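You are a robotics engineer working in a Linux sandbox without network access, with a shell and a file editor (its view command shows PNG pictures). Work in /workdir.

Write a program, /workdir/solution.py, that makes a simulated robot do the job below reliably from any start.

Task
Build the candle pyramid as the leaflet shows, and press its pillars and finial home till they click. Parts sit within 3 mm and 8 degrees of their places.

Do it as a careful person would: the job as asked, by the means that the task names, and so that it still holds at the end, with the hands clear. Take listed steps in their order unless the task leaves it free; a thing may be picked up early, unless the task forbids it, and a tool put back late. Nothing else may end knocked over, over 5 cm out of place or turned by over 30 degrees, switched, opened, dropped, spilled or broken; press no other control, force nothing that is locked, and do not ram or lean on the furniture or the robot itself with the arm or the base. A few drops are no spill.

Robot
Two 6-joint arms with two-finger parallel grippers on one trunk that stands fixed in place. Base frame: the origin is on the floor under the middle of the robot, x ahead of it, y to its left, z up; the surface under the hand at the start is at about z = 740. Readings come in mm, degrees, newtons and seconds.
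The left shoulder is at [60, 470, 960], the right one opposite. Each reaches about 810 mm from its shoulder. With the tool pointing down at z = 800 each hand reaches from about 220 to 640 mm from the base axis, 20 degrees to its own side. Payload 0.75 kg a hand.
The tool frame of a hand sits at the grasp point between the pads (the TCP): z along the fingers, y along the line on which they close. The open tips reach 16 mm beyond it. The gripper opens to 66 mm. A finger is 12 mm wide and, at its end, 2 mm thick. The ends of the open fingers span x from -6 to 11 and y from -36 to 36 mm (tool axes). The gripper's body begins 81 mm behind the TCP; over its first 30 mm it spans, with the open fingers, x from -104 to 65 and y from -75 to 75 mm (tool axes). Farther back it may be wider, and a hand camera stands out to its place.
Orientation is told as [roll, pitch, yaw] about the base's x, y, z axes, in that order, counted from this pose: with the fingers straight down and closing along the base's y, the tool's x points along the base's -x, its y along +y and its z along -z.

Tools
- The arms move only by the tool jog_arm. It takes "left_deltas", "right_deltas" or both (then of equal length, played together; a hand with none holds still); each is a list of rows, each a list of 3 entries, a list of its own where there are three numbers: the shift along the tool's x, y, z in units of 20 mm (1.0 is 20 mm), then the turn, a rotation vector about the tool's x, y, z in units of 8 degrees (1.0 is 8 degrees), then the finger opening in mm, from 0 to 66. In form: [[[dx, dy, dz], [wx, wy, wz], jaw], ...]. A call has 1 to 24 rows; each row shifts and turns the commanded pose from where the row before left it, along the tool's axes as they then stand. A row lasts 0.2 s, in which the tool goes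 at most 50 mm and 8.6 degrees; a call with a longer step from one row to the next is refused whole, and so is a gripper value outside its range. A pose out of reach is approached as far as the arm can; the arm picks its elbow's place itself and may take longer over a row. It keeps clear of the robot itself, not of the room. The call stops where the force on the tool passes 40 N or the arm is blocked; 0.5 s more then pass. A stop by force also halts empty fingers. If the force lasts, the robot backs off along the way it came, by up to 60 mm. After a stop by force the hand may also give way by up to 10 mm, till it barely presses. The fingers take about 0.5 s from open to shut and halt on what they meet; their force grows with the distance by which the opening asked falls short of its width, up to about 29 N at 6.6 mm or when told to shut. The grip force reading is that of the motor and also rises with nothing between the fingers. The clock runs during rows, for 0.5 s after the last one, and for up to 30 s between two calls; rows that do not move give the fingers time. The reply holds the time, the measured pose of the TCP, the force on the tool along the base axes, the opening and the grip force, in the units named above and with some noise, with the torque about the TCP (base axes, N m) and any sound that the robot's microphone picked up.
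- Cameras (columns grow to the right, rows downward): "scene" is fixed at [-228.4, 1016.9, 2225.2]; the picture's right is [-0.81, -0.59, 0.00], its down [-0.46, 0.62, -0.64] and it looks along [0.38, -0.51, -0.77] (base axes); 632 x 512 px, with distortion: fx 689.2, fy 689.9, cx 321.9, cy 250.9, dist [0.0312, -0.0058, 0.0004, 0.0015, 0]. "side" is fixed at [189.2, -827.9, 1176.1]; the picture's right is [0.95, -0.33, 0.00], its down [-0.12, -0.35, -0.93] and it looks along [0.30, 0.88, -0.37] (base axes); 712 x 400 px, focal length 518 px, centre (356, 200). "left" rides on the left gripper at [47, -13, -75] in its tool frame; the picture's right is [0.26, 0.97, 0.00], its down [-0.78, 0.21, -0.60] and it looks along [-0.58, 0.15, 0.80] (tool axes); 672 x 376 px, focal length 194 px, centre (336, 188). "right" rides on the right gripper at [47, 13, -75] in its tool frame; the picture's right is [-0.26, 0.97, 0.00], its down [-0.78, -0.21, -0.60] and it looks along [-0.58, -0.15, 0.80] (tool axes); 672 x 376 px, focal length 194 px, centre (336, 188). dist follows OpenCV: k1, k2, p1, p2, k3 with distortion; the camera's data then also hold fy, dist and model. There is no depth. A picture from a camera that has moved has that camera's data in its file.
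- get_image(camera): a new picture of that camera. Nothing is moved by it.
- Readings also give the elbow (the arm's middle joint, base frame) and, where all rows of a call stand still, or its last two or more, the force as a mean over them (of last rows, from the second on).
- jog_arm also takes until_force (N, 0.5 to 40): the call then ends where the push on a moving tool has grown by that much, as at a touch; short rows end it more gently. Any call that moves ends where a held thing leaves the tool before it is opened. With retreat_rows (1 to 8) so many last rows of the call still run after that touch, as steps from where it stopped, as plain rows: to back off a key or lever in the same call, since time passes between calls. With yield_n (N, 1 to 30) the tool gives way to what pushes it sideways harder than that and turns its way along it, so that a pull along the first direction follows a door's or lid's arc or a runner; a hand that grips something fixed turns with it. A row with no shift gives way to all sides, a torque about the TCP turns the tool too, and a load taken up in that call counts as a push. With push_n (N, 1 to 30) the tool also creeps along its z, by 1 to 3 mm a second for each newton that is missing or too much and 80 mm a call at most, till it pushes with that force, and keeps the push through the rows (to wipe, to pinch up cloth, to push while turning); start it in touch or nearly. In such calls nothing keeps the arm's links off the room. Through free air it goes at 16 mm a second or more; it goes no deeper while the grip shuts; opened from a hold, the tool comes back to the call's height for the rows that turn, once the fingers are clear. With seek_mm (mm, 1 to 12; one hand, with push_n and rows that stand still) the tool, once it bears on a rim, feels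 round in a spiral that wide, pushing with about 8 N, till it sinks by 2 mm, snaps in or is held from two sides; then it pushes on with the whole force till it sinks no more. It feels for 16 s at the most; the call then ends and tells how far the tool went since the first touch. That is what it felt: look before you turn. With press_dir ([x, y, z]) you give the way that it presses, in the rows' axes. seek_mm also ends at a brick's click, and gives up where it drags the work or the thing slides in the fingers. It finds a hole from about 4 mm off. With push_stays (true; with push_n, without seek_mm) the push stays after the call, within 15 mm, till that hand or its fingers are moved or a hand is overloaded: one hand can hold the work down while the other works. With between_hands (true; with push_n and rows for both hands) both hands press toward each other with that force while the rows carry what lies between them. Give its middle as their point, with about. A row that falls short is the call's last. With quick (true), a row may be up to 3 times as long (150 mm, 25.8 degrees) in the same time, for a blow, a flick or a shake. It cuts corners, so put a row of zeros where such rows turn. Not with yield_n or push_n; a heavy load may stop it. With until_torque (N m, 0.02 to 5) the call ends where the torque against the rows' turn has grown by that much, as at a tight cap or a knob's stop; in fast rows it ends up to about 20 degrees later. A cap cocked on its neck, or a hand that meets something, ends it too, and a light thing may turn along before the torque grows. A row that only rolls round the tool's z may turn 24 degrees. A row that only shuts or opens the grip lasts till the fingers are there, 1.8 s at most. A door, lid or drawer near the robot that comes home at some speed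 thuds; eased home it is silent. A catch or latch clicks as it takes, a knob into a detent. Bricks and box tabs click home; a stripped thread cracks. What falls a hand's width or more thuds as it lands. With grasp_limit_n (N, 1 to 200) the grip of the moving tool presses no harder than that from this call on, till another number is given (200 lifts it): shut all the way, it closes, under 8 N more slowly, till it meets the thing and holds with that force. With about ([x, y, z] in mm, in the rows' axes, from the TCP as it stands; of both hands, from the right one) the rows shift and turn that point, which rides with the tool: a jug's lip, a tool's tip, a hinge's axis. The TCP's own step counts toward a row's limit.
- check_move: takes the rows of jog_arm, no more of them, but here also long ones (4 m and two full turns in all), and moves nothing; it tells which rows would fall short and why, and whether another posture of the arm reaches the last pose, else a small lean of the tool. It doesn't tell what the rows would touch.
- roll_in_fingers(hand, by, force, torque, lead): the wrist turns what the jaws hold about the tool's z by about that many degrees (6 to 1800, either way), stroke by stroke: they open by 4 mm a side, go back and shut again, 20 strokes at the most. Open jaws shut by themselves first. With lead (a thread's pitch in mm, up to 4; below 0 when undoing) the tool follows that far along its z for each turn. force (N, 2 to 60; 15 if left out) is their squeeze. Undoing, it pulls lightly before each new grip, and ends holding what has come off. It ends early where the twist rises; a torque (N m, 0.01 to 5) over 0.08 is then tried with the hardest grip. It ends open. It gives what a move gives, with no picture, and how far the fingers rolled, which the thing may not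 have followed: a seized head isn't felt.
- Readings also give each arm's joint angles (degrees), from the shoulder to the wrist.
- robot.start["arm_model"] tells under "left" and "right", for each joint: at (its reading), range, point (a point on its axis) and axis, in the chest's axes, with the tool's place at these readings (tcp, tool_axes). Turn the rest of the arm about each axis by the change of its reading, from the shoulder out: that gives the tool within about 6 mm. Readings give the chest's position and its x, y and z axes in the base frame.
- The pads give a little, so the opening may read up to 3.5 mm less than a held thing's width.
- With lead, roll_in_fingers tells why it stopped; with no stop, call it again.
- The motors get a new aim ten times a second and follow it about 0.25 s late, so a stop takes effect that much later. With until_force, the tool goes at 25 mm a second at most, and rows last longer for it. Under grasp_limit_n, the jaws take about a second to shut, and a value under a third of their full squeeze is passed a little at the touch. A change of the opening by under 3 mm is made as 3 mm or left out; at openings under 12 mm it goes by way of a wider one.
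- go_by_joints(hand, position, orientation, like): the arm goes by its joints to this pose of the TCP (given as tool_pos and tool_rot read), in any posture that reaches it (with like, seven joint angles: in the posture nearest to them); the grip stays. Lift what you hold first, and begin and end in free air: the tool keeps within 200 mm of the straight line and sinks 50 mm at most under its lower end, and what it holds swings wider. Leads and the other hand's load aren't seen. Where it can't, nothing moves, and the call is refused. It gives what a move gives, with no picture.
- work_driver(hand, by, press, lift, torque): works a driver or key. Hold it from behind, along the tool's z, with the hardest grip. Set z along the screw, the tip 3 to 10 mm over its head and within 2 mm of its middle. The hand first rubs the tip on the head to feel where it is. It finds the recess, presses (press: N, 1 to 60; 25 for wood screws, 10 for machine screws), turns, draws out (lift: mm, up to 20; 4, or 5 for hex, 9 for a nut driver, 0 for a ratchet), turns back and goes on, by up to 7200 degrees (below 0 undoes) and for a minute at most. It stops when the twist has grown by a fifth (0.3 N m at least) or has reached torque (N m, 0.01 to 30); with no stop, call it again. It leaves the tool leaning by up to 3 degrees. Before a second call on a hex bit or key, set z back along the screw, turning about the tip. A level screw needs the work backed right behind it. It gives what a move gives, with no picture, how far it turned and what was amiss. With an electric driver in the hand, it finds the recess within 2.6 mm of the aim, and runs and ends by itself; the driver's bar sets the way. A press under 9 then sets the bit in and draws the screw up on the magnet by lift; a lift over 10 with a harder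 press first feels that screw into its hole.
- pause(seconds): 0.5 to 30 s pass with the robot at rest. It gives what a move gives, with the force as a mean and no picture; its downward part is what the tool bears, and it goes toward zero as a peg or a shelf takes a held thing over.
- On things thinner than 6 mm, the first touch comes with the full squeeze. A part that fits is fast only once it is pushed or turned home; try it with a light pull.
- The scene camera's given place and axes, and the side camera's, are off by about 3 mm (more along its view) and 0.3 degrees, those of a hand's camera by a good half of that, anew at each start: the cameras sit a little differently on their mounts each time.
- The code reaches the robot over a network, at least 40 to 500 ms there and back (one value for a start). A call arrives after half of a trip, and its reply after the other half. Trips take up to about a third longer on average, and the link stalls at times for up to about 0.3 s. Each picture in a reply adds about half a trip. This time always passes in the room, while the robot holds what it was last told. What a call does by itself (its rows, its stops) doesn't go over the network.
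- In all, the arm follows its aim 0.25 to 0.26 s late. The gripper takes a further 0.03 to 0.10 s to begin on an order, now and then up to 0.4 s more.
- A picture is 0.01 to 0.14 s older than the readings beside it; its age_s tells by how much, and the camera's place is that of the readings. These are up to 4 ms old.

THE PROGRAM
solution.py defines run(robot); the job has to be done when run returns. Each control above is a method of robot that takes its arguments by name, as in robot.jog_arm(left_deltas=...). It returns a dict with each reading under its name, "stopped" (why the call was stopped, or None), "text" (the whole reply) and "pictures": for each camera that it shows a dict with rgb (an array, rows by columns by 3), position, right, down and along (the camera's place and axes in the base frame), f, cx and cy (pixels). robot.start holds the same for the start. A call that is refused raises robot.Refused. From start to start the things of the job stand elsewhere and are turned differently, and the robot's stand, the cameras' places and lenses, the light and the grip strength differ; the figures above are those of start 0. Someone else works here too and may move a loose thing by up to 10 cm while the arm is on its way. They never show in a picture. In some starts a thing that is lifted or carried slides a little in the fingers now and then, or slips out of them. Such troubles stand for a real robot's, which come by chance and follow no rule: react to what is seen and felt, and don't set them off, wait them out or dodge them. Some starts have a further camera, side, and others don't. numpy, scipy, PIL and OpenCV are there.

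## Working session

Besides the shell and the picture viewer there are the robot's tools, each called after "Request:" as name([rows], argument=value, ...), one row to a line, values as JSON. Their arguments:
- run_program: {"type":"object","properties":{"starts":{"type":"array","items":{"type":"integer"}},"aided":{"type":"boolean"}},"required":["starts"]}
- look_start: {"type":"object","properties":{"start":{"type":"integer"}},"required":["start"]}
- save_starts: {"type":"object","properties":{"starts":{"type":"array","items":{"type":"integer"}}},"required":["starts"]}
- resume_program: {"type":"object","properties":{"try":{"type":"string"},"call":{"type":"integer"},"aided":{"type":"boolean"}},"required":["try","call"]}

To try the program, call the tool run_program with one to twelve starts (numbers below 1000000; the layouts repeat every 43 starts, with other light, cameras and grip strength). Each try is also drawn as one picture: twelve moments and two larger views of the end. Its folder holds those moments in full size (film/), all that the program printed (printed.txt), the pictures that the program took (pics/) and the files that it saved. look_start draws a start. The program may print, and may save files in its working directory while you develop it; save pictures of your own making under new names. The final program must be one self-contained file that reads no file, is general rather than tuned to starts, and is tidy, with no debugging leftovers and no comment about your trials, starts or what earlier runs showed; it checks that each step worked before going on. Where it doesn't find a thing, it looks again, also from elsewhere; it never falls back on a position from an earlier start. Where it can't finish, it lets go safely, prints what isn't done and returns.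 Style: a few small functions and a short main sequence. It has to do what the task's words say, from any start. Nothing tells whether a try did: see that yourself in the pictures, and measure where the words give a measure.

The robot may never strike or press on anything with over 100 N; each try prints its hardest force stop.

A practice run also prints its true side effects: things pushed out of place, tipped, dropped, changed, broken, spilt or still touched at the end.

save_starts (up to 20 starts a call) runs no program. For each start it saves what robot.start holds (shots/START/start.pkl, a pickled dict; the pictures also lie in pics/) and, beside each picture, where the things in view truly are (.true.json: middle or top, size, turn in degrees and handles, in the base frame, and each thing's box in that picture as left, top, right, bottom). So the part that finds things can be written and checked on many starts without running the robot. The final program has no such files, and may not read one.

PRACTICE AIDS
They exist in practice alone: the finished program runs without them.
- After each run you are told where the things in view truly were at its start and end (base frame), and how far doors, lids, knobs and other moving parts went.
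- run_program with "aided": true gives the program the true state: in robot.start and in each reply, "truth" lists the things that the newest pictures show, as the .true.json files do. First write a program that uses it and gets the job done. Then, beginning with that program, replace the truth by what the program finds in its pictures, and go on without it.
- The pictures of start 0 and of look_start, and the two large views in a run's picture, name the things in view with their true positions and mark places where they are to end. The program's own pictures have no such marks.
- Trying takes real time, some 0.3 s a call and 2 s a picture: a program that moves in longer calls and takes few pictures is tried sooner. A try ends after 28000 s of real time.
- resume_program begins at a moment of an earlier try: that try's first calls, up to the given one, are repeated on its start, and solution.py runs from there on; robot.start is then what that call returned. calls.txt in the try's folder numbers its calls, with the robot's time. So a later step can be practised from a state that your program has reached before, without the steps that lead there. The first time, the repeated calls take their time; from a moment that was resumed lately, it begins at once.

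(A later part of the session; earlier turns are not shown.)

```bash
cd /workdir; cat src/p7_plan.py
```

```text
# ---------------------------------------------------------------- planning grasps and paths

PLATFORM_EDGE, PLATFORM_TOP = 180.0, 840.0
FULL_TURN = range(0, 360, 15)
CLEAR_ENOUGH, BRUSH, HANDS_APART = 12.0, 1.5, 6.0
YOKE_LEVEL = 870.0


@functools.cache
def hand_shape(opening):
    return Shape(SOLIDS["palm"] + copies(SOLIDS["finger"], [shift(0, opening / 2)])
                 + copies(SOLIDS["other finger"], [shift(0, -opening / 2)]))


def coarse_skin(shape):
    return shape.skin(2.5 + 2.5 * (shape.radius // 100))[0]


class Obstacles:
    """The table, the robot's platform and the surfaces of some bodies. What things lie on may be brushed."""

    def __init__(self, bodies):
        skins = [apply(body.T, coarse_skin(body.shape)) - UP * BRUSH * (body.kind in SUPPORTS) for body in bodies]
        self.points = np.vstack([np.zeros((0, 3)), *skins]).T.astype(np.float32, order="C")
        self.supports = [Body(body.kind, body.T) for body in bodies if body.kind in SUPPORTS]

    def distance(self, shape, T):
        """How far a shape at this pose is from the bodies, up to a limit."""
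        local = (T[:3, :3].T.astype(np.float32) @ self.points).T - (T[:3, 3] @ T[:3, :3]).astype(np.float32)
        return shape.gaps(local, 22).min(initial=22)

    def clearance(self, shape, T):
        """How far a shape at this pose is from everything, up to a limit."""
        corners = apply(T, shape.vertices)
        floor = (corners[:, 2] - floor_heights(self.supports, corners[:, :2])).min() + BRUSH
        platform = np.maximum(corners[:, 0] - PLATFORM_EDGE, corners[:, 2] - PLATFORM_TOP).min()
        return min(self.distance(shape, T), floor, platform - 10)


def strain(q):
    """The cost of postures: it grows toward the ends of the joints' ranges and is infinite beyond them."""
    room = np.minimum(q - JOINT_LOW, JOINT_HIGH - q)
    upper, fore = np.radians(q[..., 1]), np.radians(q[..., 1] + q[..., 2])
    reach = UPPER_ARM[0] * np.cos(upper) + UPPER_ARM[2] * np.sin(upper) + FOREARM * np.sin(fore)
    cost = (np.maximum(1 - room / [10, 13, 30, 40, 22, 40], 0) ** 2).sum(-1) * 2 + np.maximum(220 - reach, 0) / 20
    cost += (q[..., 3] / 150) ** 2 + (q[..., 5] / 200) ** 2
    return np.where((room > 0).all(-1) & (reach > 150), cost, np.inf)


def tightness(clearance):
    """The cost of passing things this closely."""
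    return np.inf if clearance < 0.8 else 6 / clearance - 0.5 if clearance < CLEAR_ENOUGH else 0.0


def cheapest(costs, extra, tries):
    """A low cost and its index. The slow extra cost is worked out for the likeliest options only."""
    best = (np.inf, None)
    for tried, k in enumerate(np.argsort(costs)):
        if not costs[k] < best[0] - 0.2 or (tried >= tries and best[1] is not None):
            break
        best = min(best, (costs[k] + extra(k), k), key=lambda option: option[0])
    return best


class Grip:
    """A way to take a part, with the tool's pose in the part's frame as it closes in (T) and once it holds.

    The two differ where the fingers come in rolled against a flat part and turn it as they shut.
    A rough grip is only good for laying a part elsewhere.
    """

    def __init__(self, place, lean, width, cost=0.0, depth=7.0, roll=0, rough=False, spare=14):
        self.pads = shift(3.5, 0, depth)
        self.T, self.held = (place @ turn("x", angle) @ turn("y", 180 - lean) @ inverse(self.pads) for angle in (roll, 0))
        self.width, self.cost, self.rough = width, cost, rough
        self.play, self.square = 3 if rough else 1 + abs(roll) / 14, not roll
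        self.opening = min(round(width + spare), 66)

    def but(self, **changes):
        grip = copy.copy(self)
        vars(grip).update(changes)
        return grip


def round_grips(*holds):
    """Grips from all leans at (height, width, cost) on a round part; the camera should see its foot."""
    return [Grip(shift(0, 0, z), lean, width, cost + abs(lean - 28) / 40, depth)
            for z, width, cost in holds for depth in (7, 12) for lean in range(-64, 69, 4)]


def side_grips(*holds):
    """Rough grips at (height, width) on a round part that lies on its side."""
    return [Grip(shift(0, 0, z), sign * lean, width, abs(lean - 90) / 40, 13, rough=True)
            for z, width in holds for sign in (1, -1) for lean in range(42, 139, 12)]


ROOT_GRIPS = [Grip(shift(x, 0, 12) @ turn("z", flip), lean, 5, cost + abs(lean - 26) / 25 + x / 20, 8, spare=10)
              for x in (6, 10) for flip, cost, leans in ((180, 0, range(14, 39, 4)), (0, 1.5, range(-6, 43, 6))) for lean in leans]
EDGE_GRIPS = [Grip(shift(x, y, z) @ turn("x", roll + side) @ turn("z", flip), lean, width,
                   abs(lean) / 60 + abs(roll) / 20 + abs(y) / 2 + width / 40, 14, rough=True)
              for x, z, width in ((15, 9.4, 19), (0, 1.9, 34)) for side, sign in ((90, -1), (-90, 1)) for y in (0, 1.5 * sign)
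              for flip in (0, 180) for lean in range(-54, 55, 9) for roll in (-26, -13, 0, 13, 26)]
TAB_GRIPS = [Grip(shift(0, y * side, -9) @ turn("x", -90 * side) @ turn("z", flip), lean, 10, 1 + abs(lean) / 60 + y / 2, 14,
                  rough=True, spare=10)
             for side in (1, -1) for y in (0, 1.5) for flip in (90, -90) for lean in range(-81, 82, 9)]
BLADE_GRIPS = [Grip(BLADE_PITCH @ shift(x, 6 * side) @ turn("x", -90 * side) @ turn("z", flip), lean, 1.6,
                    abs(lean - 10) / 60 + abs(roll) / 25, 10, roll, rough=True, spare=16)
               for x in (50, 66) for side in (1, -1) for flip in (0, 180) for lean in range(-48, 49, 12)
               for roll in (-22, -11, 0, 11, 22)]
END_GRIPS = [Grip(shift(9.5, 0.8, 13.8) @ turn("z", 90 * sign), sign * lean, 29, 2 + abs(lean - 39) / 20, 15.6, rough=True, spare=10)
             for sign in (1, -1) for lean in range(27, 52, 6)]
GRIPS = {
    "base": [Grip(shift(0, 0, 26) @ turn("z", yaw), lean, 21.4, abs(lean - 20) / 40, 11)
             for yaw in range(0, 180, 12) for lean in range(10, 46, 5)],
    "turntable": round_grips((35, 15.2, 0)),
    "fir": round_grips((34, 18.2, 0), (21, 22, 0.5)),
    "toadstool": round_grips((34, 24, 0.3), (22, 16, 0)),
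    "snowman": round_grips((20, 22, 0.2), (36, 16.5, 0.2)),
    "candle": round_grips((52, 13.8, 0), (40, 13.8, 0.3)),
    "pillar": round_grips((103, 15.2, 0)),
    "spindle": round_grips((130, 7.4, 0.3), (114, 14.4, 0)),
    "yoke": [Grip(shift(x, 0, 5.5), lean, 16, abs(lean - 20) / 40, 10) for x in (-22, 22) for lean in range(-44, 45, 4)],
    "hub": round_grips((11, 54.2, 0)),
    "vane": ROOT_GRIPS,
    "finial": round_grips((31, 15.6, 0), (17, 10.6, 0.3)),
}
ROUGH_GRIPS = {
    "fir": side_grips((14, 11), (34, 18.2)), "toadstool": side_grips((18, 16), (34, 24)),
    "snowman": side_grips((20, 22), (36, 16.5)), "candle": side_grips((20, 13.8), (45, 13.8)),
    "pillar": side_grips((45, 15), (75, 12)), "spindle": side_grips((80, 5.2), (114, 14.4)),
    "vane": EDGE_GRIPS + TAB_GRIPS + BLADE_GRIPS + END_GRIPS,
    "finial": side_grips((4, 14.6), (17, 10.6), (31, 15.6)),
}
PRESS_GRIPS = {
    "pillar": [Grip(shift(0, 0, 117.5 + abs(lean) / 12), lean, 7.8, abs(lean - 15) / 20, 15.5) for lean in range(-40, 41, 5)],
    "finial": [Grip(shift(0, 0, 41), lean, 7, abs(lean) / 10, 15.5) for lean in range(-20, 21, 5)],
}
TURNS = {"vane": [0], "yoke": [0, 180], "base": [0, 180]}
SYMMETRY = {kind: np.array([turn("z", yaw) for yaw in TURNS.get(kind, FULL_TURN)]) for kind in GRIPS}
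ENTRY = {"base": 0, "turntable": 13, "fir": 9, "toadstool": 9, "snowman": 9, "candle": 14, "pillar": 13, "yoke": 11.5,
         "spindle": 102, "hub": 16, "vane": 15, "finial": 9}
BACK_OFF, LIFT, HOVER = 35.0, 34.0, 20.0


def exits(T, lift=LIFT):
    """Where the tool stands before it closes in on a pose, and after it has lifted a part from there."""
    return T @ shift(0, 0, -BACK_OFF), shift(0, 0, lift) @ T


class Visits:
    """The cost for an arm of holding a part by a grip, for several poses of the part."""

    def __init__(self, arm, grip, part, poses, lift):
        self.grip, self.part, self.poses = grip, part, poses
        tools = poses @ grip.T
        self.strains = strain(arm.joints_for(np.array([tools, *exits(tools, lift)]))).max(0)

    def tightness(self, k, obstacles):
        """The cost of reaching the part in between other things, and of lifting it out."""
        T = self.poses[k] @ self.grip.T
        before, above = exits(T)
        opened, shut = hand_shape(self.grip.opening), hand_shape(round(self.grip.width))
        least = opened.gaps(apply(inverse(self.grip.T), coarse_skin(self.part.shape))).min() + 4
        for shape, stop in ((opened, T), (opened, T @ shift(0, 0, -BACK_OFF / 2)), (opened, before), (shut, above)):
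            if least > 0.8:
                least = min(least, obstacles.clearance(shape, stop))
        return tightness(least)

    def best(self, obstacles):
        """The lowest cost, and the part's pose for it."""
        cost, k = cheapest(self.strains, lambda k: self.tightness(k, obstacles), 6)
        return cost, None if k is None else self.poses[k]


def equal_poses(part, poses):
    """All poses in which a part would look the same as in these."""
    if part.kind not in TURNS:
        poses = [T @ turn("z", bearing(T[2])) for T in poses]
    return np.concatenate([T @ SYMMETRY[part.kind] for T in poses])


Plan = collections.namedtuple("Plan", "cost arm grip", defaults=(np.inf, None, None))


def plan_transfer(arms, part, seats, obstacles, grips=None):
    """The best arm and grip for taking a part to one of some seats. A part in a stand must be gripped squarely."""
    starts, ends, lift = equal_poses(part, [part.T]), equal_poses(part, seats), ENTRY[part.kind] + HOVER
    options = [(arm, grip, Visits(arm, grip, part, starts, LIFT), Visits(arm, grip.but(T=grip.held), part, ends, lift))
               for arm, grip in itertools.product(arms, grips or GRIPS[part.kind]) if grip.square or not part.parent]
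    least = [grip.cost + picks.strains.min() + places.strains.min() for _, grip, picks, places in options]
    taken = {}

    def extra(k):
        _, grip, picks, places = options[k]
        cost, taken[k] = picks.best(obstacles)
        return grip.cost + cost + places.best(obstacles)[0] - least[k] if np.isfinite(cost) else cost
    cost, k = cheapest(least, extra, 24)
    if k is None:
        return Plan()
    arm, grip = options[k][:2]
    spin = inverse(part.T) @ taken[k]
    return Plan(cost, arm, grip.but(T=spin @ grip.T, held=spin @ grip.held))


def hands_apart(hold, opening, grip):
    """How close a hand that takes a part by this grip comes to one that holds it at this pose in the part's frame."""
    points = apply(inverse(grip.T) @ hold, coarse_skin(hand_shape(opening)))
    return min(hand_shape(grip.opening).gaps(points + UP * way, 25).min() for way in (0, BACK_OFF / 2, BACK_OFF))


@functools.cache
def passing_grips():
    """The rough grips on a vane that leave its root free for the other hand."""
    return [grip for grip in DEV.get("passing") or TAB_GRIPS + BLADE_GRIPS
            if any(hands_apart(grip.held, grip.opening, other) > HANDS_APART for other in ROOT_GRIPS[::5])]


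def plan_onward(arm, part, seats, obstacles, extra=lambda grip: 0.0):
    """The best grip for an arm to bring a vane to one of some seats, wherever it gets the vane from."""
    visits = [Visits(arm, grip, part, np.array(seats), ENTRY["vane"] + HOVER) for grip in ROOT_GRIPS]
    cost, k = cheapest([v.grip.cost + v.strains.min() for v in visits],
                       lambda k: visits[k].best(obstacles)[0] - visits[k].strains.min() + extra(ROOT_GRIPS[k]), 8)
    return Plan() if k is None else Plan(cost, arm, ROOT_GRIPS[k])


def plan_meeting(giver, taker, grip, obstacles):
    """The pose of the giver's part at which the taker can best take it by this grip, or None."""
    part, turns = giver.held, [turn("z", roll) for roll in range(0, 360, 30)]
    spots = [shift(x, y, z) for x in (300, 380, 460) for y in range(-220, 221, 55) for z in (960, 1020)]
    leans = [tool_pose(0, 0, 0, heading, tilt) @ T for heading in FULL_TURN for tilt in (15, 35, 55, 70) for T in turns]
    poses = (np.array(spots)[:, None] @ np.array(leans)).reshape(-1, 4, 4) @ inverse(grip.T)
    hands = [(giver, poses @ inverse(part.local)), (taker, poses @ grip.T)]
    above = cKDTree(obstacles.points[:2, obstacles.points[2] > YOKE_LEVEL].T)
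    costs = np.array([2.0 * len(above.query_ball_point(T[:2, 3], 90)[:1]) for T in spots]).repeat(len(leans))
    for arm, tools in hands:
        costs += np.maximum(strain(arm.joints_for(tools)), strain(arm.joints_for(exits(tools)[0])))
        costs += 8 * np.maximum(tools[:, 2, 2] + 0.4, 0) + np.abs(tools[:, 2, 3] - 940) / 100

    def hindrance(k):
        shapes = [(part.shape, poses[k])] + [(hand_shape(20), tools[k]) for _, tools in hands]
        return 0.0 if all(obstacles.clearance(*placed) > 20 for placed in shapes) else np.inf
    cost, k = cheapest(costs, hindrance, 1)
    log("  meeting", round(cost, 2), *([poses[k][:3, 3].round()] + [(arm.joints_for(tools[k]).round(), tools[k][:3, 2]) for arm, tools in hands] if k is not None else []))  #dev
    return None if k is None else poses[k]


def raised(arm, q, height):
    """Joints for the tool's pose at q raised by this much, drawn toward the shoulder where it has to be."""
    T = shift(0, 0, height) @ arm.pose_at(q)
    inward = unit((arm.stand.T[:3, 3] - T[:3, 3]) * [1, 1, 0])
    options = [arm.joints_for(shift(*inward * way) @ T) for way in (0, 20, 40, 70, 100, -30)]
    return next((joints for joints in options if np.isfinite(strain(joints))), None)


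def hand_clearance(arm, T, obstacles):
    """How far a hand and its load would be from things, with the tool at this pose."""
    gap = obstacles.clearance(hand_shape(round(arm.width if arm.held else arm.opening)), T)
    return min(gap, obstacles.clearance(arm.held.shape, T @ arm.held.local)) if arm.held else gap


class Way:
    """The way of a hand and its load to a goal. It should keep 20 mm clear of things, less near its ends."""

    def __init__(self, arm, goal, obstacles):
        self.arm, self.goal, self.obstacles = arm, goal, obstacles
        self.ends = [(T[:3, 3], hand_clearance(arm, T, obstacles) - 2) for T in map(arm.pose_at, (arm.q, goal))]

    def slack(self, points):
        """By how much a joint path is clearer of things than it should be."""
        poses, slack = [self.arm.pose_at(q) for q in paced(points, 70, 4)], np.inf
        for k in sorted(range(len(poses)), key=lambda k: k % 4):
            needed = min(20, *(gap + 0.2 * np.linalg.norm(poses[k][:3, 3] - end) for end, gap in self.ends))
            slack = min(slack, hand_clearance(self.arm, poses[k], self.obstacles) - needed)
            if slack < -6:
                break
        return slack

    def over_the_top(self):
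        """Paths that rise, cross and come down again, the lowest first."""
        heights = (0, 30, 70, 120, 180, 250)
        starts, goals = ([raised(self.arm, q, height) if height else q for height in heights] for q in (self.arm.q, self.goal))
        for i, j in sorted(itertools.product(range(len(heights)), repeat=2), key=sum):
            if starts[i] is not None and goals[j] is not None:
                yield [starts[i]][:i] + [goals[j]][:j] + [self.goal]

    def detour(self, slack):
        """A path that is found by branching out at random from both ends, or None."""
        random, trees = np.random.default_rng(0), ([[self.arm.q]], [[self.goal]])
        for k in range(500):
            branch = trees[k % 2][random.integers(len(trees[k % 2]))]
            q = branch[-1] + random.normal(0, (10, 10, 14, 8, 12, 10)) * random.uniform(0.2, 1.2)
            near = min(np.linalg.norm(self.arm.pose_at(q)[:3, 3] - end) for end, _ in self.ends) < 200
            if near and np.isfinite(strain(q)) and self.slack([branch[-1], q]) >= slack:
                trees[k % 2].append(branch + [q])
                for other in sorted(trees[1 - k % 2], key=lambda other: np.linalg.norm(other[-1] - q) + 30 * len(other))[:2]:
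                    if self.slack([q, other[-1]]) >= slack:
                        return self.shortened(other + [q] + branch[::-1] if k % 2 else branch + [q] + other[::-1], slack)
        return None

    def shortened(self, points, slack):
        """The waypoints after the first that can't be left out."""
        k = next((k for k in range(len(points) - 1, 1, -1) if self.slack([points[0], points[k]]) >= slack), 1)
        return [points[k]] + (self.shortened(points[k:], slack) if k < len(points) - 1 else [])

    def path(self):
        """Joint waypoints to the goal, or None."""
        best = (-5.0, None)
        for path in self.over_the_top():
            best = max(best, (self.slack([self.arm.q, *path]), path), key=lambda option: option[0])
            if best[0] >= 0:
                return path
        return self.detour(0) or best[1] or self.detour(-5)
```

```bash
cd /workdir; cat src/p6_fit.py src/p3z_nodes.py
```

```text
# ---------------------------------------------------------------- fitting the model to pictures

def shape_errors(body, points, eye, camera):
    """The covariance of the error in a body's step that comes from its shape being a little unlike the model's.

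    Distance and tilt toward the camera suffer most, and further looks at a held part would only repeat that error.
    """
    ray, radius = points.mean(0) - eye, body.shape.radius
    distance, along = np.linalg.norm(ray), np.outer(unit(ray), unit(ray))
    error, doubt = 0.08 + 0.0006 * distance + 0.001 * radius, 0.7 if body.parent is camera.parent else 0.2
    C = np.zeros((6, 6))
    C[:3, :3] = error ** 2 * np.eye(3) + (doubt * distance / radius) ** 2 * along
    C[3:, 3:] = np.degrees(1 / radius) ** 2 * (error ** 2 * np.eye(3) + (3 * doubt) ** 2 * (np.eye(3) - along))
    M = lever(body.middle - points.mean(0))
    return M @ C @ M.T


def normal_equations(J, miss, trust, sigma, errors):
    """Information on a body's step from its edges, capped by what its shape's errors allow."""
    weight = trust / np.maximum(sigma, 0.9) ** 2
    H, g = (J.T * weight) @ J, (J.T * weight) @ miss
    cap = np.linalg.inv(np.eye(6) + H @ errors)
    return cap @ H, cap @ g


def usable_edges(view, bodies, wanted):
    """The wanted bodies' edges; of the fingers only the ends, whose shape is known well."""
    edges = Edges(view, bodies, [bodies.index(body) for body in wanted])
    for body in wanted:
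        if body.kind.endswith("finger"):
            edges.keep((edges.body != bodies.index(body)) | (apply(inverse(body.T), edges.points)[:, 2] > -22))
    return edges


def refine(belief, view, camera, bodies, wanted):
    """Correct all estimated poses till the wanted bodies' edges match the view."""
    total, H = np.zeros(len(belief.P)), 0 * belief.P
    for shrink in (1.0, 0.45, 0.2, 0.09, 0.04):
        view.T = camera.T
        edges = usable_edges(view, bodies, wanted)
        sigma, groups = np.zeros(len(edges.uv)), []
        for i in np.unique(edges.body):
            body, rows = bodies[i], edges.body == i
            G = belief.sensitivity(body, body.middle) - belief.sensitivity(camera, body.middle)
            J = edges.jacobian(view, body.middle)[rows]
            sigma[rows] = np.clip(1.3 * shrink * np.sqrt((J @ (G @ belief.P @ G.T) * J).sum(1).mean()), 0.8, 16)
            groups.append((rows, G, J, shape_errors(body, edges.points[rows], view.T[:3, 3], camera)))
        if not groups:
            return
        offset, strength = edges.evidence(view, np.maximum(sigma / 3, 1))
        step = np.zeros(len(total))
        for narrow in (1.0, 0.8, 0.65, 0.5):
            H, g = 0 * belief.P, 0 * total
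            for rows, G, J, errors in groups:
                width = np.maximum(narrow * sigma[rows], 0.7)
                miss, trust = soft_match(offset[rows], strength[rows], J @ (G @ step), width)
                A, b = normal_equations(J, miss, trust, width, errors)
                H, g = H + G.T @ A @ G, g + G.T @ b
            step += np.linalg.solve(np.eye(len(g)) + belief.P @ H, belief.P @ g - total - step)
        belief.correct(step)
        total += step
        if sigma.max() < 1.2 and shrink < 1:
            break
    P = np.linalg.solve(np.eye(len(H)) + belief.P @ H, belief.P)
    belief.P, view.T = (P + P.T) / 2, camera.T


def matches(view, bodies, wanted, sigma=0.8):
    """For each wanted body: how many edge points should be visible, and the share that the view bears out."""
    edges = usable_edges(view, bodies, wanted)
    if not len(edges.uv):
        return {body: (0, 0.0) for body in wanted}
    trust = soft_match(*edges.evidence(view), np.zeros(len(edges.uv)), sigma)[1]
    rows = {body: edges.body == bodies.index(body) for body in wanted}
    return {body: (own.sum(), trust[own].sum() / max(own.sum(), 1)) for body, own in rows.items()}


def fit_alone(body, views, others, sigmas=(3.0, 1.6, 0.9)):
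    """Fit one body to several views whose poses are taken as true; returns the share of edges borne out."""
    prior = np.diag(1 / np.array([3, 3, 1.5, 5, 5, 7]) ** 2)
    for sigma in sigmas:
        edges = [(Edges(view, [body] + others + view.hand, [0]), view) for view in views]
        parts = [(*e.evidence(view), e.jacobian(view, body.middle)) for e, view in edges if len(e.uv)]
        if not parts:
            return 0.0
        offset, strength, J = (np.concatenate(column) for column in zip(*parts))
        step = np.zeros(6)
        for width in np.geomspace(sigma, max(sigma / 2, 0.7), 5):
            miss, trust = soft_match(offset, strength, J @ step, width)
            step += np.linalg.solve((J.T * trust) @ J + prior, (J.T * trust) @ miss - prior @ step)
        body.local = nudged(body.local @ shift(*body.shape.middle), step) @ shift(*-body.shape.middle)
    return trust.sum() / (len(trust) + 10)


# ---------------------------------------------------------------- searching the table

SUPPORTS = {"left board": 8.0, "right board": 8.0, "base": DISC}
CELL, LEVEL = 4.0, 7.0
SEARCH_AREA = (200, 740, -660, 640)
RESTS = {
    "base": [UP], "left board": [UP], "right board": [UP], "leaflet": [UP],
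    "turntable": [UP, (0.38, 0, 0.92)], "hub": [UP, (0.25, 0, 0.97)], "yoke": [UP],
    "fir": [UP, (1, 0, -0.14)], "toadstool": [UP, (1, 0, 0.21)], "snowman": [UP, (1, 0, -0.1)],
    "finial": [UP, (1, 0, 0)], "candle": [UP, (1, 0, 0)], "pillar": [(1, 0, 0)], "spindle": [(1, 0, 0.09)],
    "vane": [(0.16, 0.99, 0), (0, 0.83, -0.55), (0.16, -0.99, 0.02), (0, -0.9, 0.4), (-0.12, -0.68, 0.72)],
}
PERIODS = {"base": 180, "turntable": 120, "hub": 60}
TWINS = {"vane": shift(0, 0, 21) @ turn("x", 180), "finial": shift(0, 0, 44) @ turn("x", 180),
         "candle": shift(0, 0, 67) @ turn("x", 180), "pillar": shift(0, 0, 127) @ turn("x", 180)}
GOOD_FIT = 0.45
SQUARED = ("left board", "right board", "leaflet")


def floor_heights(bodies, xy):
    """The height of the table, a board or the base's disc at these places."""
    heights = np.full(len(xy), TABLE_Z)
    for body in bodies:
        if body.kind in SUPPORTS:
            T, (normals, offsets) = body.T, body.shape.planes[0]
            over = ((xy - T[:2, 3]) @ T[:2, :2] @ normals[2:, :2].T < offsets[2:]).all(1)
            heights[over] = TABLE_Z + SUPPORTS[body.kind]
    return heights


def resting_poses(kind, step=10):
    """The poses in which a thing may rest on the plane z = 0, with its middle over the origin."""
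    shape, poses = SHAPES[kind], []
    for up in RESTS[kind]:
        T = pose(np.zeros(3), Rotation.align_vectors([UP], [up])[0].as_matrix())
        T = shift(*-apply(T, shape.middle)[:2], -apply(T, shape.vertices)[:, 2].min()) @ T
        upright = np.array_equal(up, UP)
        yaws = range(-15, 16, 3) if kind in SQUARED else [0] if upright and kind != "yoke" else range(0, 360, step)
        poses += [turn("z", yaw) @ T for yaw in yaws]
    return poses


class Sweep:
    """For a grid of points over the table: how clearly the views show each colour there, unexplained."""

    def __init__(self, views, bodies, area=SEARCH_AREA, levels=9):
        self.xy = np.moveaxis(np.mgrid[area[0]:area[1]:CELL, area[2]:area[3]:CELL], 0, -1)
        self.size = self.xy.shape[:2]
        self.allowed = np.ones(self.size, bool)
        self.floor = floor_heights(bodies, self.xy.reshape(-1, 2))
        ground = np.c_[self.xy.reshape(-1, 2), self.floor].astype(np.float32)
        self.news, weights = np.zeros((levels, len(ground), BLACK + 1), np.float32), np.full((levels, len(ground)), 0.3)
        for view in views:
            fit, painted = COLOUR_FIT[view.code.ravel()], view.paint(bodies).reshape(-1, 1)
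            expected = np.maximum(np.take_along_axis(fit, painted, 1), (painted == WOOD) * fit[:, BLADE:BLADE + 1])
            news, free = fit - expected, (view.paint(view.hand).ravel() == TABLE) & (painted[:, 0] <= WOOD)
            news[:, TABLE] = expected[:, 0]
            for level in range(levels):
                points = apply(inverse(view.T), ground + UP * LEVEL * (level + 0.5))
                uv = view.pixels(points)
                seen = np.flatnonzero(view.inside(uv) & (points[:, 2] > 20))
                pixel = np.round(uv[seen]).astype(int) @ [1, view.size[0]]
                weight = free[pixel] * np.minimum(300 ** 2 / (points[seen] ** 2).sum(1), 1.5)
                self.news[level, seen] += news[pixel] * weight[:, None].astype(np.float32)
                weights[level, seen] += weight
        self.news /= weights[..., None]

    def erase(self, body):
        """Take the evidence around a body as explained."""
        cells = np.round((apply(body.T, body.shape.skin(CELL)[0])[:, :2] - self.xy[0, 0]) / CELL).astype(int)
        taken = np.zeros(self.size, np.uint8)
        taken[tuple(np.clip(cells, 0, np.array(self.size) - 1).T)] = 1
        self.news[:, cv2.dilate(taken, np.ones((3, 3))).ravel() > 0, TABLE + 1:] = 0

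    def locate(self, kind, views, others):
        """The thing of this kind that the views bear out, or None. Each round tries the next likeliest spots."""
        shape, tried = SHAPES[kind], []
        for count in (4, 8, 6, 6, 6, 6, 6):
            guesses = [T for T in self.guesses(kind, count) if not any(alike(kind, T, other) for other in tried)]
            tried += guesses
            body, score = best_fit(kind, guesses, views, others)
            if score > 0.3 and kind in TWINS:
                body, score = better_twin(body, score, views, others)
            if score > (0.3 if kind in SUPPORTS else GOOD_FIT):
                self.erase(body)
                return body
            for T in tried if count > 4 else ():
                self.allowed &= np.linalg.norm(self.xy - apply(T, shape.middle)[:2], axis=-1) > 12 + shape.radius / 4
        return None

    def table_outline(self):
        """The convex outline of the area in which the views show the table and the known bodies."""
        known = cv2.blur(self.news[0, :, TABLE].reshape(self.size), (5, 5)) > 0.55
        _, labels, stats, _ = cv2.connectedComponentsWithStats(known.astype(np.uint8))
        return cv2.convexHull(self.xy[labels == 1 + stats[1:, cv2.CC_STAT_AREA].argmax()].astype(np.float32))[:, 0]

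    def guesses(self, kind, count):
        """The best few resting poses of a thing, with its middle over an allowed cell."""
        shape = SHAPES[kind]
        points, colours = shape.skin(shape.radius / 9)
        used, colours = np.unique(colours, return_inverse=True)
        news = self.news[..., used].reshape(len(self.news), *self.size, -1)
        width = int(min(np.median(np.ptp(shape.vertices, axis=0)), 60) / CELL) | 1
        around = np.array([cv2.blur(np.maximum(level, 0), (2 * width + 1,) * 2) for level in news])
        news = news - 0.6 * around.reshape(news.shape)
        news[:, [0, -1]] = news[:, :, [0, -1]] = 0
        news = news.reshape(len(news), -1, len(used))
        window = (int(shape.radius / CELL) | 1,) * 2
        main = cv2.blur(news[..., np.bincount(colours).argmax()].max(0).reshape(self.size), window) * self.allowed
        cells = np.argsort((0.6 * cv2.dilate(main, np.ones(window)) - main - 10 * self.allowed).ravel())[:1500]
        found = []
        for T in resting_poses(kind):
            at = apply(T, points)
            pick = np.flatnonzero(at[:, 2] < LEVEL * len(news))
            pick = pick[::len(pick) // 90 + 1]
            spots = np.stack(np.divmod(cells, self.size[1]), -1)[:, None] + np.round(at[pick, :2] / CELL).astype(int)
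            index = np.clip(spots, 0, np.array(self.size) - 1) @ [self.size[1], 1]
            score = news[(at[pick, 2] / LEVEL).astype(int), index, colours[pick]].mean(1)
            found += [(score[k], cells[k], T) for k in np.argsort(-score)[:count * 4]]
        best = []
        for _, cell, T in sorted(found, key=lambda guess: -guess[0])[:300]:
            T = shift(*self.xy.reshape(-1, 2)[cell], self.floor[cell]) @ T
            if len(best) < count and not any(alike(kind, T, other) for other in best):
                best.append(T)
        return best


def depth_inside(outline, xy):
    """How far points lie inside a convex outline."""
    inward = unit(np.roll(outline, -1, 0) - outline)[:, ::-1] * [-1, 1]
    return (xy @ inward.T - (inward * outline).sum(1)).min(-1)


def alike(kind, A, B):
    """Whether two poses of a thing are so close that a fit would bring them together."""
    shape = SHAPES[kind]
    apart = np.linalg.norm(apply(A, shape.middle) - apply(B, shape.middle))
    axes = (0, 2) if kind == "vane" else (2,)
    return apart < 8 + shape.radius / 4 and all(angle_between(A[:3, k], B[:3, k]) < 28 for k in axes)


def best_views(views, point, count):
    """The views that show a point best."""
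    def worth(view):
        around = view.project(point + 12 * np.vstack([np.eye(3), -np.eye(3)]))
        free = view.inside(around, 4) & (view.cast(around, view.hand)[1] < 0)
        return free.mean() / np.linalg.norm(point - view.T[:3, 3]) * (apply(inverse(view.T), point)[2] > 0)
    ranked = sorted(((worth(view), k) for k, view in enumerate(views)), reverse=True)
    return [views[k] for value, k in ranked[:count] if value > 0.3 * ranked[0][0]]


def colour_share(body, views, others, rival=None):
    """The share of a body's visible surface (outside a rival) that has its colour, which no other body accounts for."""
    points = apply(body.T, body.shape.skin(body.shape.radius / (25 if rival else 10))[0])
    if rival:
        points = points[rival.shape.gaps(apply(inverse(rival.T), points)) > 2.5]
    total, count = 0.0, 5
    for view in views:
        uv = view.project(points)
        uv = uv[view.inside(uv)]
        _, owner, colour, _ = view.cast(uv, [body] + others + view.hand)
        uv, colour = uv[owner == 0], colour[owner == 0]
        total += (view.agreement(uv, colour) - 0.7 * view.agreement(uv, view.cast(uv, others)[2])).sum()
        count += len(uv)
    return total / count


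def best_yaw(body, views):
    """The turn about its own axis at which a body's cups, sockets or slots show best."""
    points, colours = body.shape.skin(2.5)
    detail = colours != np.bincount(colours).argmax()

    def shown(yaw):
        at = apply(body.T @ turn("z", yaw), points[detail])
        return sum(view.agreement(view.project(at), colours[detail]).sum() for view in views)
    return max(range(-PERIODS[body.kind] // 2, PERIODS[body.kind] // 2, 3), key=shown)


def best_fit(kind, guesses, views, others):
    """Fit each guessed pose to the views; returns the best body and its score."""
    best = (None, -1.0)
    for T in guesses:
        body = Body(kind, T)
        chosen = best_views(views, body.middle, 4)
        score = fit_alone(body, chosen, others)
        if kind in PERIODS:
            body.local = body.local @ turn("z", best_yaw(body, chosen))
            score = fit_alone(body, chosen, others)
        score = math.sqrt(score * max(colour_share(body, chosen, others), 0))
        if kind not in SQUARED and apply(body.T, body.shape.vertices)[:, 2].min() < TABLE_Z - 8:
            score = 0.0
        best = max(best, (body, score), key=lambda fit: fit[1])
    return best


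def better_twin(body, score, views, others, margin=0.0):
    """A fitted body and its score, or the same the other way round where the views favour that."""
    twin, twin_score = best_fit(body.kind, [body.T @ TWINS[body.kind]], views, others)
    chosen = best_views(views, body.middle, 4)
    gain = twin_score - score + colour_share(twin, chosen, others, body) - colour_share(body, chosen, others, twin)
    log("  twin", body.kind, round(score, 2), round(twin_score, 2), round(gain, 2))  #dev
    return (twin, twin_score) if gain > margin else (body, score)
# ---------------------------------------------------------------- estimated poses

class Node:
    """A pose that is kept relative to a parent node (None: the base frame)."""

    def __init__(self, local, parent=None):
        self.local, self.parent, self.slot = local, parent, None

    @property
    def T(self):
        return self.parent.T @ self.local if self.parent else self.local

    def lineage(self):
        return [self] + (self.parent.lineage() if self.parent else [])

    def spread(self):
        """The step in base axes that each of the node's six unknowns causes."""
        return np.kron(np.eye(2), self.T[:3, :3])

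    def correct(self, step):
        self.local = self.local @ nudged(np.eye(4), step)


class Body(Node):
    """A thing with a shape."""

    def __init__(self, kind, local, parent=None):
        super().__init__(local, parent)
        self.kind, self.shape = kind, SHAPES[kind]
        self.seat, self.clicked = None, False

    @property
    def middle(self):
        return apply(self.T, self.shape.middle)


def lever(offset):
    """Turns a step about one point into the same step about a point at this offset."""
    M = np.eye(6)
    M[:3, 3:] = np.radians(np.cross(offset, np.eye(3)))
    return M


class Belief:
    """The joint uncertainty of all estimated poses: the covariance of a Kalman filter."""

    def __init__(self):
        self.nodes, self.P = [], np.zeros((0, 0))

    def reset(self, node, sigma, frame=None):
        """Forget what is known of a node's pose on its parent, but for these spreads."""
        if node not in self.nodes:
            node.slot = slice(len(self.P), len(self.P) + 6)
            self.nodes.append(node)
            self.P = np.pad(self.P, (0, 6))
        self.P[node.slot] = self.P[:, node.slot] = 0
        self.loosen(node, sigma, frame)
        return node

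    def loosen(self, node, sigma, frame=None):
        """Add uncertainty (mm and degrees) along and about the axes of a frame, by default the node's own."""
        A = np.eye(6)
        if frame is not None:
            relative = inverse(node.T) @ frame
            A = lever(-relative[:3, 3]) @ np.kron(np.eye(2), relative[:3, :3])
        self.P[node.slot, node.slot] += A * np.square(sigma) @ A.T

    def attach(self, body, parent, T, sigma, frame=None):
        body.parent, body.local = parent, inverse(parent.T) @ T if parent else T
        return self.reset(body, sigma, frame)

    def fade(self, node, kept, sigma):
        """Let a node's pose drift back toward its parent's, keeping this share of the difference."""
        node.local = nudged(np.eye(4), kept * step_between(np.eye(4), node.local))
        self.P[node.slot] *= kept
        self.P[:, node.slot] *= kept
        self.loosen(node, np.multiply(sigma, math.sqrt(1 - kept ** 2)))

    def sensitivity(self, node, point):
        """The node's step about a point per unit of each unknown."""
        G = np.zeros((6, len(self.P)))
        for link in node.lineage():
            if link.slot:
                G[:, link.slot] = lever(point - link.T[:3, 3]) @ link.spread()
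        return G

    def correct(self, step):
        for node in self.nodes:
            node.correct(step[node.slot])

    def save(self):
        return self.P.copy(), [vars(node).copy() for node in self.nodes]

    def restore(self, saved):
        self.P = saved[0].copy()
        for node, fields in zip(self.nodes, saved[1]):
            vars(node).update(fields)
```

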